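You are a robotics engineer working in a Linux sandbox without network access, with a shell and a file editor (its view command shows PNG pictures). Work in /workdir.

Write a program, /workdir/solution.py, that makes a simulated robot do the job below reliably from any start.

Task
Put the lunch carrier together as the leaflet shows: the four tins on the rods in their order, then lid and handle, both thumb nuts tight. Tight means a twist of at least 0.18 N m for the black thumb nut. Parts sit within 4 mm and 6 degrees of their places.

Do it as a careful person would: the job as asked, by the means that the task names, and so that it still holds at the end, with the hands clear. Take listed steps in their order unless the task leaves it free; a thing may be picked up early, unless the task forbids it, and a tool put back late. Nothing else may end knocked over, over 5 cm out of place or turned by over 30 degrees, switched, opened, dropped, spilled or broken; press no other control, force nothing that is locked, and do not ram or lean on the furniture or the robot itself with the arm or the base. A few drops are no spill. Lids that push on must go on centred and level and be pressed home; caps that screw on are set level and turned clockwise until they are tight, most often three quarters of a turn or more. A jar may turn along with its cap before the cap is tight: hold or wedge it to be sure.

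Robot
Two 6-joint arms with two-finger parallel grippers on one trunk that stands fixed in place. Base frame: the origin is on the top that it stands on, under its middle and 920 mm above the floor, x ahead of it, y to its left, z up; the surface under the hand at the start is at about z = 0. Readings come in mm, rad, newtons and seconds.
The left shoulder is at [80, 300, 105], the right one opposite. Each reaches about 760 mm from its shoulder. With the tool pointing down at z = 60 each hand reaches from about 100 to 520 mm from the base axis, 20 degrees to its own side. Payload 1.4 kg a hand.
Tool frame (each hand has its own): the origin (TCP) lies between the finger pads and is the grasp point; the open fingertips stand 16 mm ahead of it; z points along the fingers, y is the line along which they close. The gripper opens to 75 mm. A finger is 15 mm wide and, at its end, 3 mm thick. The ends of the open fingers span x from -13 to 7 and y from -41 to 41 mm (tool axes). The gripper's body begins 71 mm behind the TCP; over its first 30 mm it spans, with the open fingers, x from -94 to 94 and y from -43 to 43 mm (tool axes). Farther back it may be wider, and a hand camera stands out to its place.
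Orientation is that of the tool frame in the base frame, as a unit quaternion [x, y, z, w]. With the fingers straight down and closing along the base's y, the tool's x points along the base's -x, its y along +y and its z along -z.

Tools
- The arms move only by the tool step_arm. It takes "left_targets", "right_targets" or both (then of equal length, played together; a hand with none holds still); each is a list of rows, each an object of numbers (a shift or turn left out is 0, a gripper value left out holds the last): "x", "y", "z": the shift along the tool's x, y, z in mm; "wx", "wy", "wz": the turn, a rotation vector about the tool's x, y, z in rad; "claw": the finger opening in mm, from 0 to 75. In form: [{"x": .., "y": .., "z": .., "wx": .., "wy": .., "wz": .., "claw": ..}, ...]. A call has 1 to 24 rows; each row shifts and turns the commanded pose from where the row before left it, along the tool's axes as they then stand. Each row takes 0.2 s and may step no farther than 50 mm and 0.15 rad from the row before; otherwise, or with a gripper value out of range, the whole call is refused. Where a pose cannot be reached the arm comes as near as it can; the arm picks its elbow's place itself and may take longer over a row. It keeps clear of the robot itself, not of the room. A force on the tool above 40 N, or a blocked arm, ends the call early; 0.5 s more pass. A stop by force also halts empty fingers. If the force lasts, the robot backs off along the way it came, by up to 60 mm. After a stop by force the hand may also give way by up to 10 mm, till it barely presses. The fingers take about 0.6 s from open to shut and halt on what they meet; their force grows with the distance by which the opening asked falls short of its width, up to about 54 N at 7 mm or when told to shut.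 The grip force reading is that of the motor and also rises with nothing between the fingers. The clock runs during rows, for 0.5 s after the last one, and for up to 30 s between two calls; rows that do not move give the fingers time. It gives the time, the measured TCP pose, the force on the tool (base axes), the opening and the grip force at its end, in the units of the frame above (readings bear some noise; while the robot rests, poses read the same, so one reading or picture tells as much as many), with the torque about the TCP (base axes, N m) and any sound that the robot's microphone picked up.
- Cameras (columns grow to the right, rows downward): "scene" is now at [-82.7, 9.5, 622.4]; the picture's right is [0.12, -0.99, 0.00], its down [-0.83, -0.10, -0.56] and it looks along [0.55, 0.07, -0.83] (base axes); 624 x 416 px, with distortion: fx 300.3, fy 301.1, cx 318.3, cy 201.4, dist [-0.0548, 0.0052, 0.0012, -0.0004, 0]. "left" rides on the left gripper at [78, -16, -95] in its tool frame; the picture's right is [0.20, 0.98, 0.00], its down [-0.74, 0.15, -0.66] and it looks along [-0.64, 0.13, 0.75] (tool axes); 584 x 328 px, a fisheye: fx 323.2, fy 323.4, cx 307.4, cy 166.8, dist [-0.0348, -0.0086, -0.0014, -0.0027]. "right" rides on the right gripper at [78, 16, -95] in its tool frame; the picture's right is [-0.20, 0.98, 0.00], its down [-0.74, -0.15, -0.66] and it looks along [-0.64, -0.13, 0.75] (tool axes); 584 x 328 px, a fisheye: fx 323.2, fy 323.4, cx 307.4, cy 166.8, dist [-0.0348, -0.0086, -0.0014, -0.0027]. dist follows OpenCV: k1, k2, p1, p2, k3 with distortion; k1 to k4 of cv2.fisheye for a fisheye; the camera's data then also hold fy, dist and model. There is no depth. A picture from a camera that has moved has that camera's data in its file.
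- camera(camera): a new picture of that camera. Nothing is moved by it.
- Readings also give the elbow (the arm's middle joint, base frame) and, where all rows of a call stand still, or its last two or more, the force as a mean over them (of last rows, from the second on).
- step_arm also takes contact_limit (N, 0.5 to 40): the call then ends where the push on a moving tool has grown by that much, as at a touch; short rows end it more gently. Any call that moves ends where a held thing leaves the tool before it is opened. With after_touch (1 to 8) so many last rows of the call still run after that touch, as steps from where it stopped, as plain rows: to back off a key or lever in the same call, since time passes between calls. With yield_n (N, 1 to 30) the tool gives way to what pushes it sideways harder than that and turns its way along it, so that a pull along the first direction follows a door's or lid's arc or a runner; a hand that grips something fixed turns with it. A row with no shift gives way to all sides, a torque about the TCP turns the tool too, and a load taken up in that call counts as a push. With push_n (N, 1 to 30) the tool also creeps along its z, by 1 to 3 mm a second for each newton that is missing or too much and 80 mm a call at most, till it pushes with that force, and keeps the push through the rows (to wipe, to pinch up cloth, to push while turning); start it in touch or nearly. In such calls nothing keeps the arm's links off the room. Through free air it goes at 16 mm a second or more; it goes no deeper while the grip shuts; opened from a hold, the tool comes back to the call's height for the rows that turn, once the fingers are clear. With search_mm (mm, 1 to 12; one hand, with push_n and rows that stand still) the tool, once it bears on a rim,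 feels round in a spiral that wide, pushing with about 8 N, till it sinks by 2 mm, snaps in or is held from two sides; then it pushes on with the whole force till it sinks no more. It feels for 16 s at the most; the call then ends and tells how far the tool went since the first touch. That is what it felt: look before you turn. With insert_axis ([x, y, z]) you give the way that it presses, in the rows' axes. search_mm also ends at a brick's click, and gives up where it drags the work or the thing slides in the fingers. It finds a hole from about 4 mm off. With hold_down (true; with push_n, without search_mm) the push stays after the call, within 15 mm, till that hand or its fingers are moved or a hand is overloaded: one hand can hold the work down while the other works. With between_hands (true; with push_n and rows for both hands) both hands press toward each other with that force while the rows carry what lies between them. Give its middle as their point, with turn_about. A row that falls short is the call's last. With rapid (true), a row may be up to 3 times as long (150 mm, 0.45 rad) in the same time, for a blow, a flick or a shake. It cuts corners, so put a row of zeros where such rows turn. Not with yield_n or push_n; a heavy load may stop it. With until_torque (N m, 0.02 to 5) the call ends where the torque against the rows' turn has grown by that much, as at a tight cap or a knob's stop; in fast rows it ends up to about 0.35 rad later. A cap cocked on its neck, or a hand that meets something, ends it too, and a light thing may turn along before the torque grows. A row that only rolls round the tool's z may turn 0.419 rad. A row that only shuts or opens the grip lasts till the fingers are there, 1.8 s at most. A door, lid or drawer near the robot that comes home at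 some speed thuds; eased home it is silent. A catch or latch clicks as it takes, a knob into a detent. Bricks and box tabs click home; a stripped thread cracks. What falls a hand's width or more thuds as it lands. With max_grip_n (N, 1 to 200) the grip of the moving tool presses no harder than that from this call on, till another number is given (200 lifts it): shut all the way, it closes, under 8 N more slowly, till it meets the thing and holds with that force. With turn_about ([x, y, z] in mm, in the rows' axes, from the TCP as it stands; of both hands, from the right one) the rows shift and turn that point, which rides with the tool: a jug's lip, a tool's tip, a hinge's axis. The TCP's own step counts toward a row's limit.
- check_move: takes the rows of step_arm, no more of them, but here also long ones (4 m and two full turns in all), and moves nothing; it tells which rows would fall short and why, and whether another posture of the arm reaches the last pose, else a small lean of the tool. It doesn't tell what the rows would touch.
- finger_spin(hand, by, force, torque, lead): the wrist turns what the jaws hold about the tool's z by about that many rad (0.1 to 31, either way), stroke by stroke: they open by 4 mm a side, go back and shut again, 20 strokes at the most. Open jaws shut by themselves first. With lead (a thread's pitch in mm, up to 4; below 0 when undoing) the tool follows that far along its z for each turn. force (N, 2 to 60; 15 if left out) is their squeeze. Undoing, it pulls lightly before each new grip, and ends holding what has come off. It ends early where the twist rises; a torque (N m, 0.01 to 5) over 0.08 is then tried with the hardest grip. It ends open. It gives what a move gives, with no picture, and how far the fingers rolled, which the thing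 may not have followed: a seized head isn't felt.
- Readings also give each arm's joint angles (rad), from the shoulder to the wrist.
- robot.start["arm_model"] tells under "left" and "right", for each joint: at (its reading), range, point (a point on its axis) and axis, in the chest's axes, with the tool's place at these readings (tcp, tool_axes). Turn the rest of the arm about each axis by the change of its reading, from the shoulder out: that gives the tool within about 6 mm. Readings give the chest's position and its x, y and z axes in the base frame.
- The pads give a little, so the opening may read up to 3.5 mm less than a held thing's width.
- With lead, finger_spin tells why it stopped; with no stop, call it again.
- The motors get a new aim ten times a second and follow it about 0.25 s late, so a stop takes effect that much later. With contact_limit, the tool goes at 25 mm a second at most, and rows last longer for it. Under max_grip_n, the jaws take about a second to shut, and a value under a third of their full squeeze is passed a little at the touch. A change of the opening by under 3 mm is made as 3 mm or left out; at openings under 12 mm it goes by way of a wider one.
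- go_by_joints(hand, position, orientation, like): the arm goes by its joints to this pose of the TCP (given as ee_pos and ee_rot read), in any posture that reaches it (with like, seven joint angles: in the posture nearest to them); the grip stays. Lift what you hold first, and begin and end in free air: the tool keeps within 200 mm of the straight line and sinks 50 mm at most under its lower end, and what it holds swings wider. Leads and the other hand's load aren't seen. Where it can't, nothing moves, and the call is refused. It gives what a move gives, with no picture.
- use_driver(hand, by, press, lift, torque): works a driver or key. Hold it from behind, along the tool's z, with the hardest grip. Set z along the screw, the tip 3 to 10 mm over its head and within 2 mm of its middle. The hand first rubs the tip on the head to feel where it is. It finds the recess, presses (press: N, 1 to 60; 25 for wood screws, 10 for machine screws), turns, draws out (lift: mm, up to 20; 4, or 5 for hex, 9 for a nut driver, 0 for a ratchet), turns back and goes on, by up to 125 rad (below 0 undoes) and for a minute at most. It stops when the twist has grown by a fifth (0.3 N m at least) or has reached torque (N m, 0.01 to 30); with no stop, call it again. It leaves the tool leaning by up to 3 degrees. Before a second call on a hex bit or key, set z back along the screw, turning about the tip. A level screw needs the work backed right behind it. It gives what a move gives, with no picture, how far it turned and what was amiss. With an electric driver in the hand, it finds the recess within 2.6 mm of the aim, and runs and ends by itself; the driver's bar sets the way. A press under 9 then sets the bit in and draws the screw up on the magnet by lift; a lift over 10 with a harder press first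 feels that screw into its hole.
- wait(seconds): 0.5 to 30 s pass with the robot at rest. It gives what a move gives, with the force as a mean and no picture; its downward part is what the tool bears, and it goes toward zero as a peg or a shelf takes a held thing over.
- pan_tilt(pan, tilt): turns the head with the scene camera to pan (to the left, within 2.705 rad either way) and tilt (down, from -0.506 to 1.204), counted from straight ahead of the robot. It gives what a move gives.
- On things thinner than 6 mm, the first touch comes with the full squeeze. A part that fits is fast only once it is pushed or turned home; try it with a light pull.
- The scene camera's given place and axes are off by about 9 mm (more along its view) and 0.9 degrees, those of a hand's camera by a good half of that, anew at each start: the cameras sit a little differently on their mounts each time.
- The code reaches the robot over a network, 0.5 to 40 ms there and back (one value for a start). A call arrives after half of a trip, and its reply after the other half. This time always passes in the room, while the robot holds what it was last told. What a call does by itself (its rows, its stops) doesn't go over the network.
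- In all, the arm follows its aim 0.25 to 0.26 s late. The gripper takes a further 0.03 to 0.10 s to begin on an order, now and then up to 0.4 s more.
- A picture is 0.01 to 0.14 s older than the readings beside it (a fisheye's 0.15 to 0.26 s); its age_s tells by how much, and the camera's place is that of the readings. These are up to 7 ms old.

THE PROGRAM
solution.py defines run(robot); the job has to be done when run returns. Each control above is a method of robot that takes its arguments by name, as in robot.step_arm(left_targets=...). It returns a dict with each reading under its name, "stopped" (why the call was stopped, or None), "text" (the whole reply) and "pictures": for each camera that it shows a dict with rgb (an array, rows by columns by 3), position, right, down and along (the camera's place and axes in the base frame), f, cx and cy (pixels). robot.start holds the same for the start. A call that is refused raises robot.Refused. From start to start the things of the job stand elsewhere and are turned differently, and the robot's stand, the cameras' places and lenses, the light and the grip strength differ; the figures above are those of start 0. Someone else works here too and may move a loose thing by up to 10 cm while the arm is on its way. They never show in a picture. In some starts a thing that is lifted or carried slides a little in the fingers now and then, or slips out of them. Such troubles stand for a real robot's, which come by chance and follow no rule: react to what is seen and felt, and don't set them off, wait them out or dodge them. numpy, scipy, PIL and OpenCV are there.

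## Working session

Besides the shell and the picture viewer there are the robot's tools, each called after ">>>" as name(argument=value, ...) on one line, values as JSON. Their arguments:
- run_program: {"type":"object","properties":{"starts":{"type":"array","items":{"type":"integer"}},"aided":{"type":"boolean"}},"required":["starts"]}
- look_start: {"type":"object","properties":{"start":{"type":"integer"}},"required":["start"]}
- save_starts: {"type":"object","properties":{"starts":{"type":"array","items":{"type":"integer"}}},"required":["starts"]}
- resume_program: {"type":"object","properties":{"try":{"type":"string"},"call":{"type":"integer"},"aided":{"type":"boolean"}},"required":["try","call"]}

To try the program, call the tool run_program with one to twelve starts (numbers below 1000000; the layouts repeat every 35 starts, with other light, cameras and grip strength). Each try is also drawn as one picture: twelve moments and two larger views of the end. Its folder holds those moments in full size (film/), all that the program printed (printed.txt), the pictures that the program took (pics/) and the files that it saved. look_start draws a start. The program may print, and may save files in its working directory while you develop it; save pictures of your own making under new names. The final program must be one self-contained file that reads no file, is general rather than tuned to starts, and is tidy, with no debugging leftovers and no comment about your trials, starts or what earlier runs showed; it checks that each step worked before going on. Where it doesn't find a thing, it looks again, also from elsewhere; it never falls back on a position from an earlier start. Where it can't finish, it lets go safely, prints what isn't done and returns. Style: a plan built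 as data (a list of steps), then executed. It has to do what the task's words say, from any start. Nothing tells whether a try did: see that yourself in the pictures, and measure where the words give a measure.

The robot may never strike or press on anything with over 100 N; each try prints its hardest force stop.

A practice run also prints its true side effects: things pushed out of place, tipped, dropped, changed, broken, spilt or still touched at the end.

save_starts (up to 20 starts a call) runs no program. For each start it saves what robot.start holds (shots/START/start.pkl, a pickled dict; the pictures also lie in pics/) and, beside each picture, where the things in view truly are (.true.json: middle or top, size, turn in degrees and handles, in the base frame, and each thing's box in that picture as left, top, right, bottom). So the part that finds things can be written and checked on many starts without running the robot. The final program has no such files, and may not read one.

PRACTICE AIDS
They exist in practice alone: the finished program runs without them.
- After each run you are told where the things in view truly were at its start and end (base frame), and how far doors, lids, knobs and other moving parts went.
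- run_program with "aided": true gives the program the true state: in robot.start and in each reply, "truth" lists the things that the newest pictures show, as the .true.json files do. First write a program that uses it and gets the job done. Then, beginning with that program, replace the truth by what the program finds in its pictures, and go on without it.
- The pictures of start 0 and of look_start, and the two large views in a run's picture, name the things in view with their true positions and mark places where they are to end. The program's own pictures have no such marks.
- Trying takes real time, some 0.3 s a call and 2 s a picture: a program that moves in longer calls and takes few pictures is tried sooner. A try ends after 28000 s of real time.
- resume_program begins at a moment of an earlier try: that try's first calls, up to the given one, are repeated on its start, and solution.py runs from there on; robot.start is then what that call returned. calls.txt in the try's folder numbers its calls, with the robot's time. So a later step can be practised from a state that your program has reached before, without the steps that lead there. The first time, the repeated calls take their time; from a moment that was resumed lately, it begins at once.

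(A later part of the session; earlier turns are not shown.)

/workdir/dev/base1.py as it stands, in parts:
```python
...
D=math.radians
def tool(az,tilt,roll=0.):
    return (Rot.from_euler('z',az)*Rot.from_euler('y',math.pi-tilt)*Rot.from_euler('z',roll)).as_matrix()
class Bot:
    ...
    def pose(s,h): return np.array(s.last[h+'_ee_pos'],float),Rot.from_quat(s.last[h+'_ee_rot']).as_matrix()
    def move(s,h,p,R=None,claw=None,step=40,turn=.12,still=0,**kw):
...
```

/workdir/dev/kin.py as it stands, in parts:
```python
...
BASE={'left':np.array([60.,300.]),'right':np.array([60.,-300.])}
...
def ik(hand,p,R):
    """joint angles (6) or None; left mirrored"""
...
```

```bash
cd /workdir; cat > dev/fitmodel.py <<'E'
import numpy as np, pickle, math, sys
from scipy.spatial.transform import Rotation as Rot
from scipy.optimize import least_squares
from kin import *
np.set_printoptions(precision=2,suppress=True,linewidth=200)
def rx(a): c,s=math.cos(a),math.sin(a); return np.array([[1,0,0],[0,c,-s],[0,s,c]])
def ry(a): c,s=math.cos(a),math.sin(a); return np.array([[c,0,s],[0,1,0],[-s,0,c]])
def rz(a): c,s=math.cos(a),math.sin(a); return np.array([[c,-s,0],[s,c,0],[0,0,1]])
def canon(h,q):
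    s=1 if h=='right' else -1
    return np.array([s*q[0],q[1],q[2],q[3],s*(math.pi/2-q[4]),s*q[5]])
def fk(h,q,full=False):
    p=np.array([*BASE[h],105.]); R=rz(q[0]); P=[p]; A=[R[:,2]]
    p=p+R@[20,0,0]; P.append(p); A.append(R[:,1]); R=R@ry(q[1])
    p=p+R@[0,0,264]; P.append(p); A.append(R[:,1]); R=R@ry(q[2]-math.pi/2)
    p=p+R@[245,0,60]; P.append(p); A.append(R[:,1]); R=R@ry(q[3]+math.pi/2)
    p=p+R@[0,0,73.9]; P.append(p); A.append(-R[:,0]); R=R@rx(-q[4])
    P.append(p); A.append(R[:,2]); R=R@rz(q[5])
    p=p+R@[44,0,166.4]
    return (p,R,np.array(P),np.array(A)) if full else (p,R)
def grav(h,q):
    p,R,P,A=fk(h,q,True)
    pts=[(P[1]+P[2])/2,(P[2]+P[3])/2,(P[3]+P[4])/2,P[4]+R[:,2]*10,p+R@[-40,0,-90]]; ms=[1.2,1.0,.45,.4,.7]
    return np.array([sum(m*9.81e-3*np.cross(x-P[j],[0,0,-1])@A[j] for k,(x,m) in enumerate(zip(pts,ms)) if k+1>=j) for j in range(6)])
def load(run,h):
    d=pickle.load(open(f'dev/sfm_{run}_{h}.pkl','rb'))
    pt=np.array([l[h+'_ee_pos'] for l in d['last']]); Rt=Rot.from_quat([l[h+'_ee_rot'] for l in d['last']]).as_matrix()
    Rc=Rot.from_matrix(Rt.transpose(0,2,1)@d['R0']).mean().as_matrix(); pc=np.einsum('nji,nj->ni',Rt,d['c0']-pt).mean(0)
    Rt=d['R0']@Rc.T; pt=d['c0']-Rt@pc
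    d['q']=np.array([canon(h,ik(h,p,R)) for p,R in zip(pt,Rt)]); d['Rc']=Rc; d['pc']=pc; d['tau']=np.array([grav(h,q) for q in d['q']])
    d['qr']=np.array([canon(h,np.delete(l[h+'_joint angles'],2)) for l in d['last']])
    return d
def fit(d,h,feats,name,show=False):
    # feats: list of (joint, values)
    n=len(d['q']); ok=d['cnt']>50
    def res(x):
        q=d['q'].copy()
        for k,(j,v) in enumerate(feats): q[:,j]+=x[13+k]*v
        G=Rot.from_rotvec(x[:3]).as_matrix(); Rc=Rot.from_rotvec(x[7:10]).as_matrix()@d['Rc']; pc=d['pc']+x[10:13]; o=d['cs'].mean(0)
        T=[fk(h,a) for a in q]; R=np.array([t[1] for t in T]); c=np.array([t[0] for t in T])+R@pc
        return Rot.from_matrix(G@d['Rs']@(R@Rc).transpose(0,2,1)).as_rotvec(),(d['cs']-o)@G.T*(1+x[6])+o+x[3:6]-c
    def f(x):
        a,b=res(x); return np.r_[a[ok].ravel()/.001,b[ok].ravel()/.5,x[13:]/.1,x[7:10]/.012,x[10:13]/5]
    s=least_squares(f,np.zeros(13+len(feats)),x_scale='jac',loss='soft_l1'); a,b=res(s.x)
    print(f'  {name:10s} rot rms deg',np.degrees(a[ok].std(0)),'pos',b[ok].std(0),'cam',np.degrees(s.x[7:10]),s.x[10:13],'\n          par',np.degrees(s.x[13:]))
    return s.x,a,b
if __name__=='__main__':
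  for run in sys.argv[1:]:
    for h in ('left','right'):
        d=load(run,h); one=np.ones(len(d['q']))
        print(run,h,'pc',d['pc'],'Rc',np.round(d['Rc'],4).tolist(),'dq',np.degrees((d['q']-d['qr']).mean(0)),np.degrees((d['q']-d['qr']).std(0)))
        off=[(j,one) for j in range(1,6)]
        fit(d,h,[],'none')
        fit(d,h,off,'offsets')
        gr=[(j,d['tau'][:,j]) for j in range(1,6)]
        fit(d,h,off+gr,'+gravity')
        x,a,b=fit(d,h,off+gr+[(j,d['q'][:,j]-d['q'][:,j].mean()) for j in range(6)],'+gain')
E
python3 dev/fitmodel.py 005_start3 005_start5 005_start42
```

```text
005_start3 left pc [ 77.95 -15.52 -95.78] Rc [[0.2035, -0.7385, -0.6428], [0.9791, 0.1539, 0.1331], [0.0006, -0.6564, 0.7544]] dq [ 0.11  0.01 -0.01  0.02 -0.06  0.1 ] [0.12 0.14 0.15 0.09 0.07 0.11]
  none       rot rms deg [0.79 1.34 0.47] pos [2.57 2.24 4.35] cam [ 1.27 -0.05  4.97] [-6.53 13.52  1.78] 
          par []
  offsets    rot rms deg [0.22 0.12 0.15] pos [0.66 0.78 0.49] cam [-0.1   0.07 -0.06] [-5.13  4.3   0.84] 
          par [ 0.67  0.09 -1.82 -3.5   4.94]
  +gravity   rot rms deg [0.12 0.06 0.13] pos [0.6  0.76 0.47] cam [-0.08  0.09 -0.06] [-4.94  4.42  1.77] 
          par [ 0.43 -0.07 -2.06 -3.52  4.91  0.05  0.08  0.23  1.11  4.85]
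  +gain      rot rms deg [0.12 0.06 0.12] pos [0.61 0.76 0.44] cam [-0.09  0.05 -0.06] [-5.21  4.46  1.73] 
          par [ 0.89 -0.47 -1.85 -3.46  4.89 -0.07  0.14  0.14 -0.63  2.72 -0.05  0.8  -0.15 -0.23 -0.88 -0.04]
005_start3 right pc [ 78.13  16.44 -94.1 ] Rc [[-0.2023, -0.7388, -0.6428], [0.9793, -0.1522, -0.1333], [0.0007, -0.6565, 0.7543]] dq [ 0.02 -0.05  0.11 -0.02 -0.04  0.02] [0.11 0.1  0.12 0.09 0.05 0.11]
  none       rot rms deg [0.23 0.46 0.21] pos [1.15 1.1  2.19] cam [ 0.51 -0.06  1.07] [-2.5   6.2   3.99] 
          par []
  offsets    rot rms deg [0.14 0.12 0.13] pos [0.67 0.74 0.46] cam [ 0.06 -0.21 -0.11] [-1.37  3.78  5.07] 
          par [ 0.37 -0.17 -0.06 -1.37  1.31]
  +gravity   rot rms deg [0.06 0.06 0.12] pos [0.58 0.71 0.43] cam [ 0.03 -0.15 -0.11] [-1.1  3.8  5.9] 
          par [ 0.21 -0.2  -0.41 -1.42  1.3   0.04  0.06  0.29  1.04  1.59]
  +gain      rot rms deg [0.06 0.06 0.12] pos [0.55 0.71 0.42] cam [ 0.04 -0.12 -0.11] [-0.92  3.85  6.14] 
          par [ 0.95 -0.51 -0.29 -1.47  1.3  -0.08  0.08  0.33  3.02  3.33  0.03  1.03  0.14 -0.07  0.94  0.03]
005_start5 left pc [ 77.28 -16.71 -94.95] Rc [[0.2038, -0.739, -0.6422], [0.979, 0.1533, 0.1342], [-0.0007, -0.6561, 0.7547]] dq [-0.05  0.12 -0.22  0.11 -0.01 -0.05] [0.16 0.18 0.19 0.15 0.12 0.16]
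  none       rot rms deg [2.22 0.94 0.53] pos [3.16 2.52 6.71] cam [ 0.55 -1.13 -0.97] [-5.46 -2.53 -2.43] 
          par []
  offsets    rot rms deg [0.17 0.14 0.2 ] pos [0.94 1.05 0.85] cam [-0.07 -0.21  0.05] [ 0.03 -1.88  0.14] 
          par [-0.17 -0.43 -4.03 -3.01 -1.73]
  +gravity   rot rms deg [0.11 0.12 0.15] pos [0.86 1.01 0.81] cam [ 0.01 -0.22  0.05] [ 0.15 -1.89  1.  ] 
          par [-0.35 -1.   -4.13 -3.   -1.73  0.05  0.15  0.16  0.97  3.82]
  +gain      rot rms deg [0.1  0.12 0.14] pos [0.81 0.99 0.79] cam [-0.01 -0.23  0.04] [ 0.21 -1.86  0.88] 
          par [ 0.02 -0.95 -4.14 -2.79 -1.74 -0.04  0.14  0.17 -1.49  1.33  0.08  0.67 -0.03 -0.12 -1.16 -0.06]
005_start5 right pc [ 77.96  16.28 -93.97] Rc [[-0.2019, -0.7394, -0.6423], [0.9794, -0.1522, -0.1327], [0.0003, -0.6559, 0.7549]] dq [-0.01 -0.    0.02  0.06 -0.    0.01] [0.07 0.07 0.09 0.07 0.07 0.07]
  none       rot rms deg [0.79 0.95 0.45] pos [1.53 1.87 3.87] cam [ 0.65  0.91 -2.57] [ 6.43 -1.77 -0.81] 
          par []
  offsets    rot rms deg [0.15 0.13 0.13] pos [0.83 0.91 0.79] cam [ 0.11 -0.01 -0.11] [6.36 2.85 0.43] 
          par [ 0.91 -0.42  0.91 -2.33 -2.19]
  +gravity   rot rms deg [0.07 0.06 0.13] pos [0.75 0.86 0.61] cam [ 0.11  0.02 -0.11] [6.6  2.81 1.36] 
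          par [ 0.72 -0.61  0.55 -2.34 -2.18  0.04  0.1   0.25  1.08  1.2 ]
  +gain      rot rms deg [0.06 0.06 0.13] pos [0.74 0.88 0.58] cam [ 0.11  0.07 -0.11] [6.85 2.77 1.56] 
          par [ 1.3  -1.    0.43 -2.47 -2.14 -0.06  0.15  0.41  4.04 -3.18 -0.03  0.92  0.19  0.12  1.39 -0.05]
005_start42 left pc [ 76.76 -16.61 -95.08] Rc [[0.2028, -0.7387, -0.6428], [0.9792, 0.1527, 0.1334], [-0.0004, -0.6565, 0.7543]] dq [-0.1   0.17 -0.25  0.07  0.03 -0.1 ] [0.24 0.21 0.22 0.15 0.1  0.25]
  none       rot rms deg [0.28 0.2  0.17] pos [0.72 0.75 0.81] cam [-0.71 -0.01 -1.38] [ 0.75 -6.8  -4.56] 
          par []
  offsets    rot rms deg [0.18 0.11 0.15] pos [0.63 0.68 0.47] cam [-0.83 -0.17  0.09] [ 1.4  -3.62 -4.25] 
          par [ 0.45 -0.1   0.4  -0.3  -1.36]
  +gravity   rot rms deg [0.07 0.08 0.14] pos [0.58 0.7  0.49] cam [-0.8  -0.24  0.09] [ 1.53 -3.51 -3.3 ] 
          par [ 0.4  -0.72  0.26 -0.41 -1.41  0.03  0.14  0.27  0.89  5.09]
  +gain      rot rms deg [0.07 0.08 0.13] pos [0.57 0.7  0.51] cam [-0.8  -0.26  0.09] [ 1.01 -3.34 -3.51] 
          par [ 0.71 -1.53  0.49 -0.27 -1.42 -0.06  0.29  0.05 -0.29  1.62 -0.12  0.49 -0.34 -0.24 -0.63 -0.05]
005_start42 right pc [ 77.93  16.47 -93.46] Rc [[-0.2028, -0.7388, -0.6427], [0.9792, -0.153, -0.1331], [0.0, -0.6563, 0.7545]] dq [ 0.01 -0.04  0.08  0.01 -0.    0.02] [0.12 0.09 0.13 0.08 0.05 0.12]
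  none       rot rms deg [1.41 0.41 0.21] pos [3.36 1.87 3.37] cam [-0.46 -0.25  1.45] [-0.21  2.54  1.49] 
          par []
  offsets    rot rms deg [0.15 0.11 0.12] pos [0.78 0.9  0.82] cam [-0.4  -0.67  0.04] [-2.28 -0.85  1.12] 
          par [ 0.43 -0.6   3.14 -0.64  1.46]
  +gravity   rot rms deg [0.08 0.07 0.11] pos [0.69 0.87 0.85] cam [-0.4  -0.65  0.04] [-2.08 -0.81  1.93] 
          par [ 0.32 -0.84  2.94 -0.63  1.48  0.03  0.08  0.19  0.85  0.97]
  +gain      rot rms deg [0.08 0.07 0.11] pos [0.67 0.87 0.83] cam [-0.4  -0.64  0.04] [-1.92 -0.83  2.01] 
          par [ 0.5  -0.81  2.78 -0.63  1.5   0.01  0.07  0.3   0.93 -2.65 -0.05  0.28  0.16  0.14  0.01 -0.05]
```

```bash
cd /workdir; cat > dev/fm2.py <<'E'
from fitmodel import *
for run in ('005_start3','005_start5','005_start42'):
    for h in ('left','right'):
        d=load(run,h); one=np.ones(len(d['q']))
        pt=np.array([l[h+'_ee_pos'] for l in d['last']]); Rt=Rot.from_quat([l[h+'_ee_rot'] for l in d['last']]).as_matrix()
        T=[fk(h,q) for q in d['qr']]; pf=np.array([t[0] for t in T]); Rf=np.array([t[1] for t in T])
        print(run,h,'ee-fk',(pt-pf).mean(0),(pt-pf).std(0),np.degrees(Rot.from_matrix(Rt@Rf.transpose(0,2,1)).as_rotvec().std(0)))
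        e=d['c0']-pf-Rf@[78,-16 if h=='left' else 16,-95]; print('   cam-fk',e.mean(0),e.std(0), 'in tool', np.einsum('nji,nj->ni',Rf,e).mean(0),np.einsum('nji,nj->ni',Rf,e).std(0))
        d['q']=d['qr']; d['pc']=np.array([78,-16 if h=='left' else 16,-95.])
        off=[(j,one) for j in range(1,6)]; gr=[(j,d['tau'][:,j]) for j in range(1,6)]
        x,a,b=fit(d,h,off+gr,'qr')
        if run=='005_start3':
            for i in range(8,14): print('     ',d['tag'][i],np.degrees(d['qr'][i]),np.degrees(a[i]),b[i],d['last'][i][h+'_force'])
            for i in range(21,27): print('     ',d['tag'][i],np.degrees(d['qr'][i]),np.degrees(a[i]),b[i],d['last'][i][h+'_force'])
E
python3 dev/fm2.py
```

```text
005_start3 left ee-fk [-0.01 -0.02 -0.  ] [0.23 0.26 0.27] [0.06 0.08 0.06]
   cam-fk [-0.47  0.88  0.67] [0.23 0.22 0.2 ] in tool [-0.11  0.44 -0.76] [0.69 0.45 0.35]
  qr         rot rms deg [0.13 0.08 0.13] pos [0.62 0.78 0.5 ] cam [-0.11  0.07 -0.06] [-5.21  4.32  1.89] 
          par [ 0.44 -0.14 -1.94 -3.51  4.93  0.04  0.08  0.19  1.06  4.88]
      cal [ 43.2  -25.78 100.32  70.19 -11.79  19.71] [ 0.1  -0.02  0.26] [-0.43 -0.55 -0.24] [-0.5, -1.3, -4.2]
      rep [ 43.32 -25.61  99.98  70.3  -12.02  19.6 ] [ 0.09  0.06 -0.01] [ 0.76 -0.17 -1.3 ] [2.1, 0.8, 1.7]
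      rep [ 43.6  -25.61 100.1   71.62 -13.22  21.03] [ 0.08 -0.1   0.23] [-0.16 -0.04 -0.1 ] [-2.1, 0.1, -1.2]
      rep [ 43.72 -25.73 100.1   71.1  -13.22  21.03] [-0.01 -0.    0.03] [ 0.14  0.16 -0.7 ] [0.3, 1.6, 2.7]
      rep [ 43.72 -25.78 100.21  71.1  -12.19  19.88] [0.05 0.02 0.03] [-0.42 -0.81 -0.25] [-0.7, -2.0, -3.2]
      cal [ 43.09 -11.57 105.71  52.71 -16.37  -9.22] [ 0.03 -0.02  0.03] [ 0.18 -0.04  0.06] [-0.4, -0.4, 2.1]
      cal [-33.58  -5.1   72.82  72.71   3.11 -13.98] [-0.09  0.03 -0.05] [ 0.09 -0.17  0.05] [0.6, -0.7, 2.4]
      rep [-33.8   -5.1   73.22  72.71   3.28 -14.21] [-0.07  0.05  0.05] [ 0.41  0.23 -0.17] [2.8, 0.0, 4.6]
      rep [-33.92  -5.39  73.68  72.82   4.31 -15.41] [ 0.03 -0.03  0.02] [ 0.01 -0.05  0.15] [-3.2, 0.3, -4.4]
      rep [-33.8   -5.33  73.51  72.82   3.22 -14.21] [0.   0.07 0.03] [0.37 0.59 0.03] [-0.7, 1.2, -2.6]
      rep [-33.92  -5.21  73.51  72.82   4.31 -15.41] [0.06 0.   0.1 ] [ 0.39 -0.24 -0.27] [-0.1, 0.0, 0.6]
      cal [-50.88   9.91  59.82  72.31 -12.42   7.28] [ 0.01 -0.13  0.12] [ 0.22 -1.05 -0.34] [-3.0, 3.5, -4.5]
005_start3 right ee-fk [0.   0.03 0.06] [0.21 0.23 0.31] [0.06 0.07 0.07]
   cam-fk [-0.05  0.27 -1.11] [0.17 0.25 0.22] in tool [0.09 0.42 0.85] [0.34 0.6  0.27]
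  qr         rot rms deg [0.07 0.08 0.13] pos [0.56 0.67 0.48] cam [ 0.   -0.17 -0.11] [-1.38  3.9   6.06] 
          par [ 0.17  0.22 -0.48 -1.44  1.33  0.04 -0.01  0.37  1.06  1.02]
      cal [-13.29  26.41  75.57  63.31   9.33  -8.19] [-0.12 -0.02  0.11] [ 0.05  0.48 -0.33] [-7.2, 0.7, -1.8]
      rep [-13.12  26.87  75.57  63.88   9.33  -7.68] [-0.02  0.32  0.14] [ 0.46  0.75 -0.42] [7.6, -1.3, 1.3]
      rep [-13.29  26.18  76.2   62.91   9.38  -7.79] [-0.05  0.04 -0.12] [-0.22 -0.98  0.17] [-7.6, 1.3, -2.3]
      rep [-13.18  26.53  75.69  63.2    9.38  -7.28] [-0.09 -0.13  0.14] [0.07 0.8  0.43] [-6.6, 1.6, -2.3]
      rep [-13.41  26.99  75.4   63.88   9.79  -8.19] [-0.12  0.11 -0.04] [ 0.07 -0.94  0.02] [7.0, -2.0, 1.2]
      cal [-43.2   27.27  52.83  66.58  -0.53  20.68] [ 0.03 -0.11  0.04] [ 0.24 -0.61 -0.16] [-4.4, 3.2, -3.3]
      cal [-32.37  -4.53  87.32  77.58   0.79   4.41] [-0.13 -0.   -0.04] [ 0.29  0.03 -0.19] [-2.7, 3.4, -3.7]
      rep [-32.49  -4.01  86.69  77.81   0.79   4.18] [-0.04 -0.01  0.06] [ 0.49  0.61 -0.73] [4.0, -1.2, 3.1]
      rep [-32.49  -4.18  86.92  78.09   1.31   3.61] [ 0.01 -0.09 -0.14] [-0.06  0.1  -0.43] [-3.7, 1.6, -3.1]
      rep [-32.37  -4.53  87.2   78.09   0.91   4.18] [-0.05 -0.09 -0.03] [ 0.36  0.77 -0.18] [-2.3, 3.3, -3.9]
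      rep [-32.72  -4.41  87.09  78.09   1.48   3.38] [ 0.12  0.03 -0.12] [ 0.51 -0.08 -0.7 ] [3.3, -2.8, 3.4]
      cal [-23.32   6.7   94.88  37.99  -4.71 -37.41] [ 0.14 -0.04 -0.09] [-0.66 -1.38  0.33] [-2.5, 0.6, 0.8]
005_start5 left ee-fk [ 0.   -0.03  0.07] [0.22 0.23 0.25] [0.05 0.07 0.06]
   cam-fk [ 1.15 -0.43  0.7 ] [0.2  0.22 0.23] in tool [-0.73 -0.72 -0.02] [0.62 0.77 0.33]
  qr         rot rms deg [0.13 0.12 0.16] pos [0.9  1.04 0.8 ] cam [ 0.06 -0.26  0.06] [-0.04 -2.14  1.04] 
          par [-0.36 -0.98 -4.1  -3.03 -1.71  0.05  0.14  0.14  1.02  5.2 ]
005_start5 right ee-fk [-0.   -0.03  0.05] [0.23 0.18 0.29] [0.06 0.07 0.07]
   cam-fk [ 0.31  0.02 -1.03] [0.22 0.19 0.26] in tool [-0.03  0.24  1.  ] [0.28 0.36 0.25]
  qr         rot rms deg [0.08 0.08 0.14] pos [0.72 0.86 0.69] cam [ 0.1  -0.02 -0.11] [6.5  2.95 1.56] 
          par [ 0.72 -0.31  0.58 -2.35 -2.13  0.04  0.04  0.26  1.09  0.89]
005_start42 left ee-fk [-0.   -0.03 -0.02] [0.19 0.22 0.22] [0.07 0.07 0.06]
   cam-fk [ 1.75 -0.19  0.97] [0.21 0.17 0.19] in tool [-1.2  -0.59 -0.11] [0.86 1.2  0.42]
  qr         rot rms deg [0.08 0.1  0.13] pos [0.59 0.7  0.5 ] cam [-0.79 -0.25  0.09] [ 1.38 -3.53 -3.38] 
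          par [ 0.38 -0.78  0.22 -0.42 -1.44  0.04  0.16  0.27  0.92  3.81]
005_start42 right ee-fk [-0.02 -0.03  0.04] [0.18 0.25 0.28] [0.07 0.06 0.07]
   cam-fk [ 0.41  0.14 -1.62] [0.23 0.22 0.25] in tool [-0.04  0.46  1.48] [0.41 0.59 0.26]
  qr         rot rms deg [0.1  0.09 0.11] pos [0.69 0.89 0.84] cam [-0.41 -0.66  0.04] [-2.29 -0.64  1.91] 
          par [ 0.33 -0.76  2.97 -0.67  1.5   0.03  0.06  0.19  0.85  1.25]
```

```bash
cd /workdir; (cat dev/base1.py; sed -n '/^def rx/,/^def grav/p' dev/fitmodel.py | head -n -1) > dev/base2.py; cat dev/base2.py > solution.py; cat >> solution.py <<'E'
def run(robot):
    b=Bot(robot); h='left'; out=[]
    b.move(h,[380,297,150],tool(0,D(10)))
    b.move(h,[330,300,260],tool(0,D(38)))
    p,R=np.array([290,190,260.]),tool(D(-25),D(38))
    b.move(h,p,R)
    q0=canon(h,ik(h,p,R))
    def rd(tag,q):
        qr=canon(h,np.delete(b.last[h+'_joint angles'],2)); out.append((tag,b.last['time_s'],q.copy(),qr,b.pose(h),b.last[h+'_force'],b.last[h+'_torque']))
    for i in range(8): b.last=robot.wait(seconds=.5); rd('wait',q0)
    for i in range(4): b.move(h,p,R); rd('zero',q0)
    for sg in ([1,1,1,1,1,1],):
        q=q0.copy()
        for d in [1]*12+[-1]*24+[1]*12:
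            q=q+D(.1)*d*np.array(sg); b.move(h,*fk(h,q)); rd('step',q)
        for i in range(6): b.last=robot.wait(seconds=1); rd('wait',q)
        for d in [1,-1,2,-2,.5,-.5]:
            q=q+D(1)*d*np.array(sg); b.move(h,*fk(h,q)); rd('jump',q)
            for i in range(4): b.last=robot.wait(seconds=.5); rd('wait',q)
    for k in range(2):
        b.move(h,p+[0,0,10],R); b.last=robot.wait(seconds=2); rd('top',canon(h,ik(h,p+[0,0,10],R)))
        for z in range(8,-14,-2):
            b.move(h,p+[0,0,z],R,**({'contact_limit':10} if k else {})); rd('down',canon(h,ik(h,p+[0,0,z],R)))
    pickle.dump((q0,out),open('steps.pkl','wb'))
    print('\n'*300)
E
```

```text
(no output)
```

>>> run_program(starts=[23])

```text
start 23: the program ran to its end; ended at 110 s after 125 calls; force stops 0; side effects: none; picture: runs/006_start23/film.png
truly, at the start (base frame, mm): lunch carrier frame middle [438.0, 47.0, 111.0], turned 101.0 degrees; blue bean tin middle [535.0, 406.0, 30.0], turned -95.0 degrees; white rice tin middle [292.0, -376.0, 30.0], turned -75.0 degrees; red stew tin middle [320.0, 429.0, 30.0], turned -98.0 degrees; green salad tin middle [414.0, 288.0, 30.0], turned -96.0 degrees; lunch carrier lid middle [464.0, -321.0, 20.0], turned -69.0 degrees; carrying handle middle [399.0, -169.0, 36.0], turned 18.0 degrees; black thumb nut middle [262.0, -199.0, 13.0], turned 108.0 degrees; black thumb nut middle [232.0, -270.0, 13.0], turned 108.0 degrees; carrier parts tray middle [369.0, -289.0, 7.0], turned -72.0 degrees; food tin tray middle [421.0, 353.0, 7.0], turned -96.0 degrees; leaflet middle [761.0, -228.0, 133.0], turned -90.0 degrees
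truly, at the end (base frame, mm): lunch carrier frame middle [438.0, 47.0, 111.0], turned 101.0 degrees; blue bean tin middle [535.0, 406.0, 30.0], turned -95.0 degrees; white rice tin middle [292.0, -376.0, 30.0], turned -75.0 degrees; red stew tin middle [320.0, 429.0, 30.0], turned -98.0 degrees; green salad tin middle [414.0, 288.0, 30.0], turned -96.0 degrees; lunch carrier lid middle [464.0, -321.0, 20.0], turned -69.0 degrees; carrying handle middle [399.0, -169.0, 36.0], turned 18.0 degrees; black thumb nut middle [262.0, -199.0, 13.0], turned 108.0 degrees; black thumb nut middle [232.0, -270.0, 13.0], turned 108.0 degrees; carrier parts tray middle [369.0, -289.0, 7.0], turned -72.0 degrees; food tin tray middle [421.0, 353.0, 7.0], turned -96.0 degrees; leaflet middle [761.0, -228.0, 133.0], turned -90.0 degrees
e t 88.2
left to [290. 190. 268.] err [1.3 0.9 2. ] [ 0.17 -0.54  0.06] F [0.5, 0.2, 1.4] None t 91.5
left to [290. 190. 266.] err [-0.5  1.2 -0.5] [ 0.47  0.14 -0.01] F [2.7, -0.8, 3.5] None t 92.2
left to [290. 190. 264.] err [-1.7  2.4 -1.8] [0.67 0.57 0.02] F [2.5, -1.3, 4.5] None t 92.9
left to [290. 190. 262.] err [-1.5  1.9 -1.9] [0.65 0.47 0.02] F [2.5, -0.3, 4.2] None t 93.6
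left to [290. 190. 260.] err [-0.5  1.8 -2.2] [0.74 0.56 0.16] F [1.3, -0.2, 3.7] None t 94.3
left to [290. 190. 258.] err [-1.2  2.  -1.2] [0.65 0.47 0.02] F [1.9, -2.0, 3.6] None t 95.0
left to [290. 190. 256.] err [-1.1  1.1  0. ] [0.65 0.47 0.02] F [2.7, -0.5, 4.7] None t 95.8
left to [290. 190. 254.] err [-1.3  1.6 -1.1] [0.67 0.57 0.02] F [2.4, -1.1, 4.0] None t 96.5
left to [290. 190. 252.] err [-0.9  1.1 -0.4] [0.65 0.47 0.02] F [2.7, 0.3, 4.0] None t 97.2
left to [290. 190. 250.] err [-0.8  1.9 -0.4] [0.61 0.47 0.13] F [1.5, -0.9, 3.4] None t 97.9
left to [290. 190. 248.] err [-0.8  1.5 -0.5] [0.65 0.47 0.02] F [3.2, -0.8, 4.5] None t 98.6
left to [290. 190. 270.] err [ 4.4 -2.   2. ] [-0.23 -1.34 -0.03] F [-1.3, 0.6, -4.0] None t 99.3
left to [290. 190. 268.] err [ 1.6 -0.8  2.1] [ 0.1  -0.52 -0.08] F [1.7, -0.3, 2.4] None t 102.5
left to [290. 190. 266.] err [ 0.5  0.1 -0.2] [ 0.47  0.14 -0.01] F [2.6, -0.9, 3.7] None t 103.3
left to [290. 190. 264.] err [-0.6  1.6 -1. ] [0.61 0.47 0.13] F [2.7, -2.2, 5.4] None t 104.0
left to [290. 190. 262.] err [-1.3  1.6 -1.1] [0.61 0.47 0.13] F [1.8, -0.7, 3.9] None t 104.7
left to [290. 190. 260.] err [-1.1  1.  -1.2] [ 0.54  0.49 -0.01] F [1.6, -0.7, 3.9] None t 105.4
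left to [290. 190. 258.] err [-1.9  1.8 -1.5] [ 0.54  0.49 -0.01] F [1.3, -0.3, 5.6] None t 106.1
left to [290. 190. 256.] err [-1.1  1.8 -1.4] [0.61 0.47 0.13] F [2.8, -1.7, 3.8] None t 106.8
left to [290. 190. 254.] err [-2.   1.8 -1.7] [0.64 0.58 0.12] F [1.6, -1.8, 4.7] None t 107.6
left to [290. 190. 252.] err [-0.9  1.8 -0.7] [0.58 0.48 0.24] F [1.3, -2.4, 4.8] None t 108.3
left to [290. 190. 250.] err [-1.1  2.2 -1.6] [0.58 0.48 0.24] F [1.7, -2.5, 4.4] None t 109.0
left to [290. 190. 248.] err [-1.4  1.3 -1. ] [0.65 0.47 0.02] F [1.3, -1.3, 3.7] None t 109.7
```

```bash
cd /workdir; cat > dev/steps.py <<'E'
from fitmodel import *
import glob
q0,out=pickle.load(open(sorted(glob.glob('runs/*/steps.pkl'))[-1],'rb'))
for i,(tag,t,q,qr,(p,R),F,T) in enumerate(out):
    if tag=='step' and i%2: continue
    print(f'{tag} {t:5.1f} cmd {np.degrees(q-q0)[0]:5.2f} got',np.degrees(qr-q0) if tag not in('down','top') else np.degrees(qr-q),'e',np.round(p-fk('left',q)[0],1),F)
E
python3 dev/steps.py
```

```text
wait   4.8 cmd  0.00 got [-0.65  0.1   0.04 -0.05 -0.06 -0.37] e [-0.8 -3.1 -0.2] [1.8, -1.0, 3.5]
wait   5.8 cmd  0.00 got [-0.65  0.1   0.04 -0.05 -0.06 -0.37] e [-0.8 -3.1 -0.2] [1.8, -0.3, 2.9]
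wait   6.8 cmd  0.00 got [-0.65  0.1   0.04 -0.05 -0.06 -0.37] e [-0.8 -3.2 -0.5] [2.4, -0.3, 3.9]
wait   7.8 cmd  0.00 got [-0.65  0.1   0.04 -0.05 -0.06 -0.37] e [-0.8 -3.2 -0.5] [1.2, -0.1, 2.9]
wait   8.8 cmd  0.00 got [-0.65  0.1   0.04 -0.05 -0.06 -0.37] e [-0.8 -3.1 -0.6] [1.2, -0.6, 2.6]
wait   9.8 cmd  0.00 got [-0.65  0.1   0.04 -0.05 -0.06 -0.37] e [-0.8 -3.1 -0.6] [2.3, 0.0, 2.8]
wait  10.8 cmd  0.00 got [-0.65  0.1   0.04 -0.05 -0.06 -0.37] e [-0.9 -3.1 -0.6] [1.2, -0.2, 2.7]
wait  11.8 cmd  0.00 got [-0.65  0.1   0.04 -0.05 -0.06 -0.37] e [-0.9 -3.1 -0.6] [2.4, 0.0, 2.0]
zero  12.5 cmd  0.00 got [-0.65  0.1   0.04 -0.05 -0.06 -0.37] e [-0.9 -3.1 -0.7] [1.8, 0.3, 2.3]
zero  13.3 cmd  0.00 got [-0.65  0.1   0.04 -0.05 -0.06 -0.37] e [-0.9 -3.1 -0.7] [1.7, -0.3, 2.3]
zero  14.0 cmd  0.00 got [-0.65  0.1   0.04 -0.05 -0.06 -0.37] e [-0.9 -3.1 -0.7] [1.2, -0.2, 2.1]
zero  14.7 cmd  0.00 got [-0.65  0.1   0.04 -0.05 -0.06 -0.37] e [-0.9 -3.1 -0.7] [1.9, 0.2, 1.6]
step  15.4 cmd  0.10 got [-0.42  0.45  0.04 -0.05  0.23 -0.37] e [ 0.4 -3.  -0.5] [-2.0, 0.8, -1.8]
step  16.8 cmd  0.30 got [-0.13  0.33  0.33 -0.05  0.23 -0.32] e [ 0.1 -2.8  0.6] [-1.1, -0.1, -0.2]
step  18.3 cmd  0.50 got [ 0.15  0.51  0.44  0.    0.46 -0.09] e [ 0.7 -2.8  0.9] [1.8, -2.0, 3.6]
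step  19.7 cmd  0.70 got [0.67 0.74 0.67 0.12 0.52 0.09] e [ 1.7 -2.3  1.4] [-2.1, -0.2, -3.3]
step  21.1 cmd  0.90 got [0.95 0.85 0.73 0.23 0.52 0.43] e [ 1.7 -2.   2.5] [-0.6, -1.7, 1.8]
step  22.6 cmd  1.10 got [0.78 1.02 1.01 0.41 1.03 0.43] e [ 1.6 -2.8  1.8] [0.0, -0.6, 1.7]
step  24.0 cmd  1.10 got [0.95 1.25 1.13 0.41 1.03 0.49] e [ 2.1 -2.1  0.5] [-0.6, -1.2, -1.8]
step  25.4 cmd  0.90 got [0.95 1.14 1.01 0.52 0.92 0.49] e [ 1.7 -0.7 -1.1] [0.5, -0.4, -4.0]
step  27.0 cmd  0.70 got [0.67 0.85 0.73 0.52 1.03 0.43] e [ 1.  -0.1 -0.3] [-1.7, 1.4, -4.8]
step  28.4 cmd  0.50 got [0.27 0.51 0.56 0.52 1.03 0.43] e [ 0.3  0.2 -0.3] [-1.0, 2.4, -3.9]
step  29.8 cmd  0.30 got [ 0.04  0.62 -0.08  0.52  0.8   0.31] e [0.7 0.6 0.2] [-2.5, 2.1, -3.3]
step  31.3 cmd  0.10 got [ 0.04  0.45 -0.13  0.52  0.75  0.31] e [ 0.7  1.7 -0.6] [-0.1, 2.1, -3.8]
step  32.7 cmd -0.10 got [-0.13  0.22 -0.36  0.52  0.46  0.2 ] e [-0.4  1.7 -1.1] [-0.1, 1.8, -3.5]
step  34.2 cmd -0.30 got [-0.42  0.05 -0.48  0.52  0.23  0.03] e [-1.3  1.7 -1.8] [2.5, 0.5, 2.4]
step  35.7 cmd -0.50 got [-0.25 -0.47 -0.48  0.12 -0.34  0.03] e [-1.3  2.7 -1.4] [1.4, -1.8, 3.9]
step  37.1 cmd -0.70 got [-0.54 -0.58 -0.76  0.   -0.46 -0.09] e [-1.3  2.7 -1.7] [1.5, 0.2, 0.9]
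step  38.6 cmd -0.90 got [-1.05 -1.04 -0.76 -0.28 -0.46 -0.37] e [-2.4  2.1 -1.5] [1.7, -0.5, 3.6]
step  40.1 cmd -1.10 got [-1.62 -1.04 -0.93 -0.45 -0.34 -1.12] e [-2.5  0.7 -2.5] [-0.3, 0.9, -2.2]
step  41.6 cmd -1.10 got [-1.34 -1.38 -0.76 -0.8  -0.74 -1.  ] e [-2.1  1.3 -1.5] [-0.4, -1.2, 1.2]
step  43.1 cmd -0.90 got [-1.05 -0.98 -0.53 -0.8  -0.74 -1.  ] e [-1.1  0.2 -1.9] [-3.0, 0.2, -4.3]
step  44.6 cmd -0.70 got [-0.42 -0.98 -0.36 -0.8  -0.74 -0.89] e [-0.6  1.2 -0.8] [0.8, -2.4, 3.2]
step  46.1 cmd -0.50 got [-0.25 -0.64 -0.36 -0.8  -0.74 -0.89] e [ 0.4 -0.3  0.5] [-1.2, -0.2, -3.0]
step  47.5 cmd -0.30 got [-0.42 -0.64  0.15 -0.8  -0.57 -0.6 ] e [-0.3 -1.6 -0.4] [2.7, -0.8, 3.3]
step  49.1 cmd -0.10 got [-0.54 -0.07  0.04 -0.8  -0.17 -0.6 ] e [ 1.1 -3.3  0.4] [-0.4, 1.3, -0.9]
wait  51.3 cmd  0.00 got [-0.02  0.1   0.15 -0.68 -0.17 -0.6 ] e [ 2.  -2.3  0. ] [-2.6, -0.7, -4.0]
wait  52.8 cmd  0.00 got [-0.02  0.1   0.15 -0.68 -0.17 -0.6 ] e [ 2.  -2.3  0.1] [-2.8, 0.5, -3.0]
wait  54.3 cmd  0.00 got [-0.02  0.1   0.15 -0.68 -0.17 -0.6 ] e [ 2.  -2.3  0.1] [-2.3, 0.5, -2.7]
wait  55.8 cmd  0.00 got [-0.02  0.1   0.15 -0.68 -0.17 -0.49] e [ 2.1 -2.3  0.2] [-2.3, -0.3, -2.8]
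wait  57.3 cmd  0.00 got [-0.02  0.1   0.15 -0.68 -0.17 -0.49] e [ 2.1 -2.3  0.2] [-1.6, -0.3, -2.7]
wait  58.8 cmd  0.00 got [-0.02  0.1   0.04 -0.68 -0.17 -0.49] e [ 2.1 -2.2  0.3] [-0.9, -0.2, -1.6]
jump  59.6 cmd  1.00 got [0.67 1.14 0.73 0.35 0.63 0.2 ] e [ 1.7 -4.1  1.9] [-0.2, -1.2, -0.1]
wait  60.6 cmd  1.00 got [0.95 1.02 0.96 0.41 0.63 0.49] e [ 1.6 -2.6  1.2] [1.0, -2.0, 3.0]
wait  61.6 cmd  1.00 got [0.95 1.02 0.96 0.41 0.63 0.49] e [ 1.6 -2.5  1.1] [2.1, -2.2, 2.4]
wait  62.6 cmd  1.00 got [0.95 1.02 0.96 0.41 0.63 0.49] e [ 1.6 -2.5  1. ] [1.1, -1.2, 2.0]
wait  63.6 cmd  1.00 got [0.95 1.02 0.96 0.41 0.63 0.49] e [ 1.6 -2.5  1. ] [2.0, -1.7, 2.7]
jump  64.3 cmd  0.00 got [0.27 0.1  0.33 0.41 0.23 0.43] e [-0.6  2.7 -3.1] [1.1, 0.8, -2.8]
wait  65.3 cmd  0.00 got [0.27 0.1  0.27 0.41 0.23 0.43] e [-0.7  2.4 -2.8] [0.7, 1.5, -2.6]
wait  66.3 cmd  0.00 got [0.27 0.1  0.27 0.41 0.12 0.43] e [-0.7  2.4 -2.7] [0.9, 0.3, -3.2]
wait  67.3 cmd  0.00 got [0.27 0.1  0.27 0.41 0.12 0.43] e [-0.7  2.3 -2.6] [-0.1, 0.6, -2.2]
wait  68.3 cmd  0.00 got [0.15 0.1  0.27 0.41 0.12 0.43] e [-1.   2.3 -2.5] [0.4, 1.1, -3.1]
jump  69.2 cmd  2.00 got [1.58 1.54 2.62 0.81 1.72 1.12] e [ 1.  -3.7  0. ] [0.6, -0.7, 1.8]
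wait  70.2 cmd  2.00 got [1.64 1.65 2.62 1.04 1.72 1.12] e [ 0.3 -3.3 -0.2] [-1.9, 0.8, -1.5]
wait  71.3 cmd  2.00 got [1.64 1.65 2.62 1.04 1.72 1.12] e [ 0.3 -3.3 -0.1] [-1.9, 0.2, -2.8]
wait  72.3 cmd  2.00 got [1.64 1.65 2.62 1.04 1.72 1.12] e [ 0.4 -3.3 -0.1] [-1.8, -0.1, -2.1]
wait  73.3 cmd  2.00 got [1.64 1.65 2.62 1.04 1.72 1.12] e [ 0.4 -3.3 -0.1] [-1.9, -0.7, -2.1]
jump  74.0 cmd  0.00 got [ 0.04 -0.07  0.67  0.52  0.75  0.6 ] e [-1.7  3.9 -4.7] [0.1, 1.3, -2.3]
wait  75.0 cmd  0.00 got [-0.02 -0.07  0.67  0.41  0.63  0.43] e [-1.5  3.1 -4.2] [0.7, 1.9, -2.3]
wait  76.0 cmd  0.00 got [-0.02 -0.07  0.67  0.41  0.63  0.43] e [-1.5  3.  -4.1] [0.3, 1.7, -2.2]
wait  77.0 cmd  0.00 got [-0.02 -0.07  0.56  0.41  0.63  0.43] e [-1.5  3.  -4. ] [0.9, 1.1, -2.4]
wait  78.0 cmd  0.00 got [-0.02 -0.07  0.56  0.41  0.63  0.43] e [-1.5  3.  -3.9] [0.8, 0.6, -1.0]
jump  78.7 cmd  0.50 got [0.15 0.1  0.84 0.35 0.75 0.43] e [-1.1 -0.3  0.2] [-0.3, 0.6, 2.1]
wait  79.7 cmd  0.50 got [0.27 0.1  0.96 0.35 0.75 0.43] e [-1.5  0.1 -0.6] [0.7, -1.0, 2.4]
wait  80.8 cmd  0.50 got [0.27 0.1  0.96 0.35 0.75 0.43] e [-1.5  0.1 -0.6] [0.6, -1.1, 2.8]
wait  81.8 cmd  0.50 got [0.27 0.1  0.96 0.35 0.75 0.43] e [-1.5  0.1 -0.7] [0.7, 0.3, 2.0]
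wait  82.8 cmd  0.50 got [0.27 0.1  1.01 0.35 0.75 0.43] e [-1.5  0.1 -0.8] [-1.2, 0.4, 1.8]
jump  83.5 cmd  0.00 got [-0.02 -0.07  0.33  0.35  0.52  0.43] e [-1.   2.8 -2.5] [0.5, -0.4, -2.6]
wait  84.5 cmd  0.00 got [ 0.04 -0.07  0.33  0.35  0.46  0.31] e [-1.1  2.4 -2.5] [-0.5, 0.9, -1.0]
wait  85.5 cmd  0.00 got [ 0.04 -0.07  0.33  0.35  0.46  0.31] e [-1.1  2.4 -2.4] [0.8, 0.2, -1.9]
wait  86.5 cmd  0.00 got [ 0.04 -0.07  0.33  0.35  0.46  0.31] e [-1.1  2.3 -2.3] [-0.3, -0.4, -0.8]
wait  87.5 cmd  0.00 got [ 0.04 -0.07  0.33  0.35  0.34  0.31] e [-1.   2.4 -2.2] [0.0, -0.4, -1.0]
top  90.7 cmd  0.00 got [-0.02 -0.29  0.35 -0.55  0.34  0.2 ] e [1.5 0.8 0.5] [-1.5, 1.6, -3.6]
down  91.5 cmd  0.00 got [-0.02 -0.05 -0.26 -0.11  0.34  0.2 ] e [1.3 0.9 2. ] [0.5, 0.2, 1.4]
down  92.2 cmd  0.00 got [-0.02  0.06 -0.12  0.32  0.34  0.2 ] e [-0.5  1.2 -0.5] [2.7, -0.8, 3.5]
down  92.9 cmd  0.00 got [0.04 0.   0.02 0.64 0.34 0.2 ] e [-1.7  2.4 -1.8] [2.5, -1.3, 4.5]
down  93.6 cmd  0.00 got [-0.02  0.11  0.11  0.61  0.34  0.2 ] e [-1.5  1.9 -1.9] [2.5, -0.3, 4.2]
down  94.3 cmd  0.00 got [0.04 0.22 0.04 0.52 0.34 0.2 ] e [-0.5  1.8 -2.2] [1.3, -0.2, 3.7]
down  95.0 cmd  0.00 got [-0.02  0.15 -0.09  0.66  0.34  0.2 ] e [-1.2  2.  -1.2] [1.9, -2.0, 3.6]
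down  95.8 cmd  0.00 got [-0.13  0.36 -0.44  0.86  0.34  0.2 ] e [-1.1  1.1 -0. ] [2.7, -0.5, 4.7]
down  96.5 cmd  0.00 got [-0.02  0.29 -0.16  0.71  0.34  0.2 ] e [-1.3  1.6 -1.1] [2.4, -1.1, 4.0]
down  97.2 cmd  0.00 got [-0.13  0.38 -0.5   0.84  0.34  0.2 ] e [-0.9  1.1 -0.4] [2.7, 0.3, 4.0]
down  97.9 cmd  0.00 got [ 0.04  0.3  -0.44  0.86  0.34  0.2 ] e [-0.8  1.9 -0.4] [1.5, -0.9, 3.4]
down  98.6 cmd  0.00 got [-0.02  0.39 -0.44  0.77  0.34  0.2 ] e [-0.8  1.5 -0.5] [3.2, -0.8, 4.5]
top 101.8 cmd  0.00 got [-0.25  0.    0.01 -0.55  0.34  0.09] e [ 2.  -0.6  0.8] [-2.2, 1.1, -4.2]
down 102.5 cmd  0.00 got [-0.25  0.23 -0.55 -0.11  0.34  0.09] e [ 1.6 -0.8  2.1] [1.7, -0.3, 2.4]
down 103.3 cmd  0.00 got [-0.13  0.35 -0.41  0.32  0.34  0.09] e [ 0.5  0.1 -0.2] [2.6, -0.9, 3.7]
down 104.0 cmd  0.00 got [ 0.04  0.41 -0.38  0.75  0.34  0.09] e [-0.6  1.6 -1. ] [2.7, -2.2, 5.4]
down 104.7 cmd  0.00 got [-0.02  0.23 -0.23  0.72  0.34  0.09] e [-1.3  1.6 -1.1] [1.8, -0.7, 3.9]
down 105.4 cmd  0.00 got [-0.13  0.22 -0.13  0.63  0.34  0.09] e [-1.1  1.  -1.2] [1.6, -0.7, 3.9]
down 106.1 cmd  0.00 got [-0.13  0.04  0.03  0.77  0.34  0.09] e [-1.9  1.8 -1.5] [1.3, -0.3, 5.6]
down 106.8 cmd  0.00 got [-0.02  0.19 -0.16  0.68  0.34  0.09] e [-1.1  1.8 -1.4] [2.8, -1.7, 3.8]
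down 107.6 cmd  0.00 got [-0.02  0.06  0.01  0.71  0.34  0.09] e [-2.   1.8 -1.7] [1.6, -1.8, 4.7]
down 108.3 cmd  0.00 got [ 0.04  0.27 -0.33  0.73  0.34  0.09] e [-0.9  1.8 -0.7] [1.3, -2.4, 4.8]
down 109.0 cmd  0.00 got [ 0.04  0.07 -0.04  0.63  0.34  0.09] e [-1.1  2.2 -1.6] [1.7, -2.5, 4.4]
down 109.7 cmd  0.00 got [-0.02  0.27 -0.26  0.77  0.34  0.09] e [-1.4  1.3 -1. ] [1.3, -1.3, 3.7]
```

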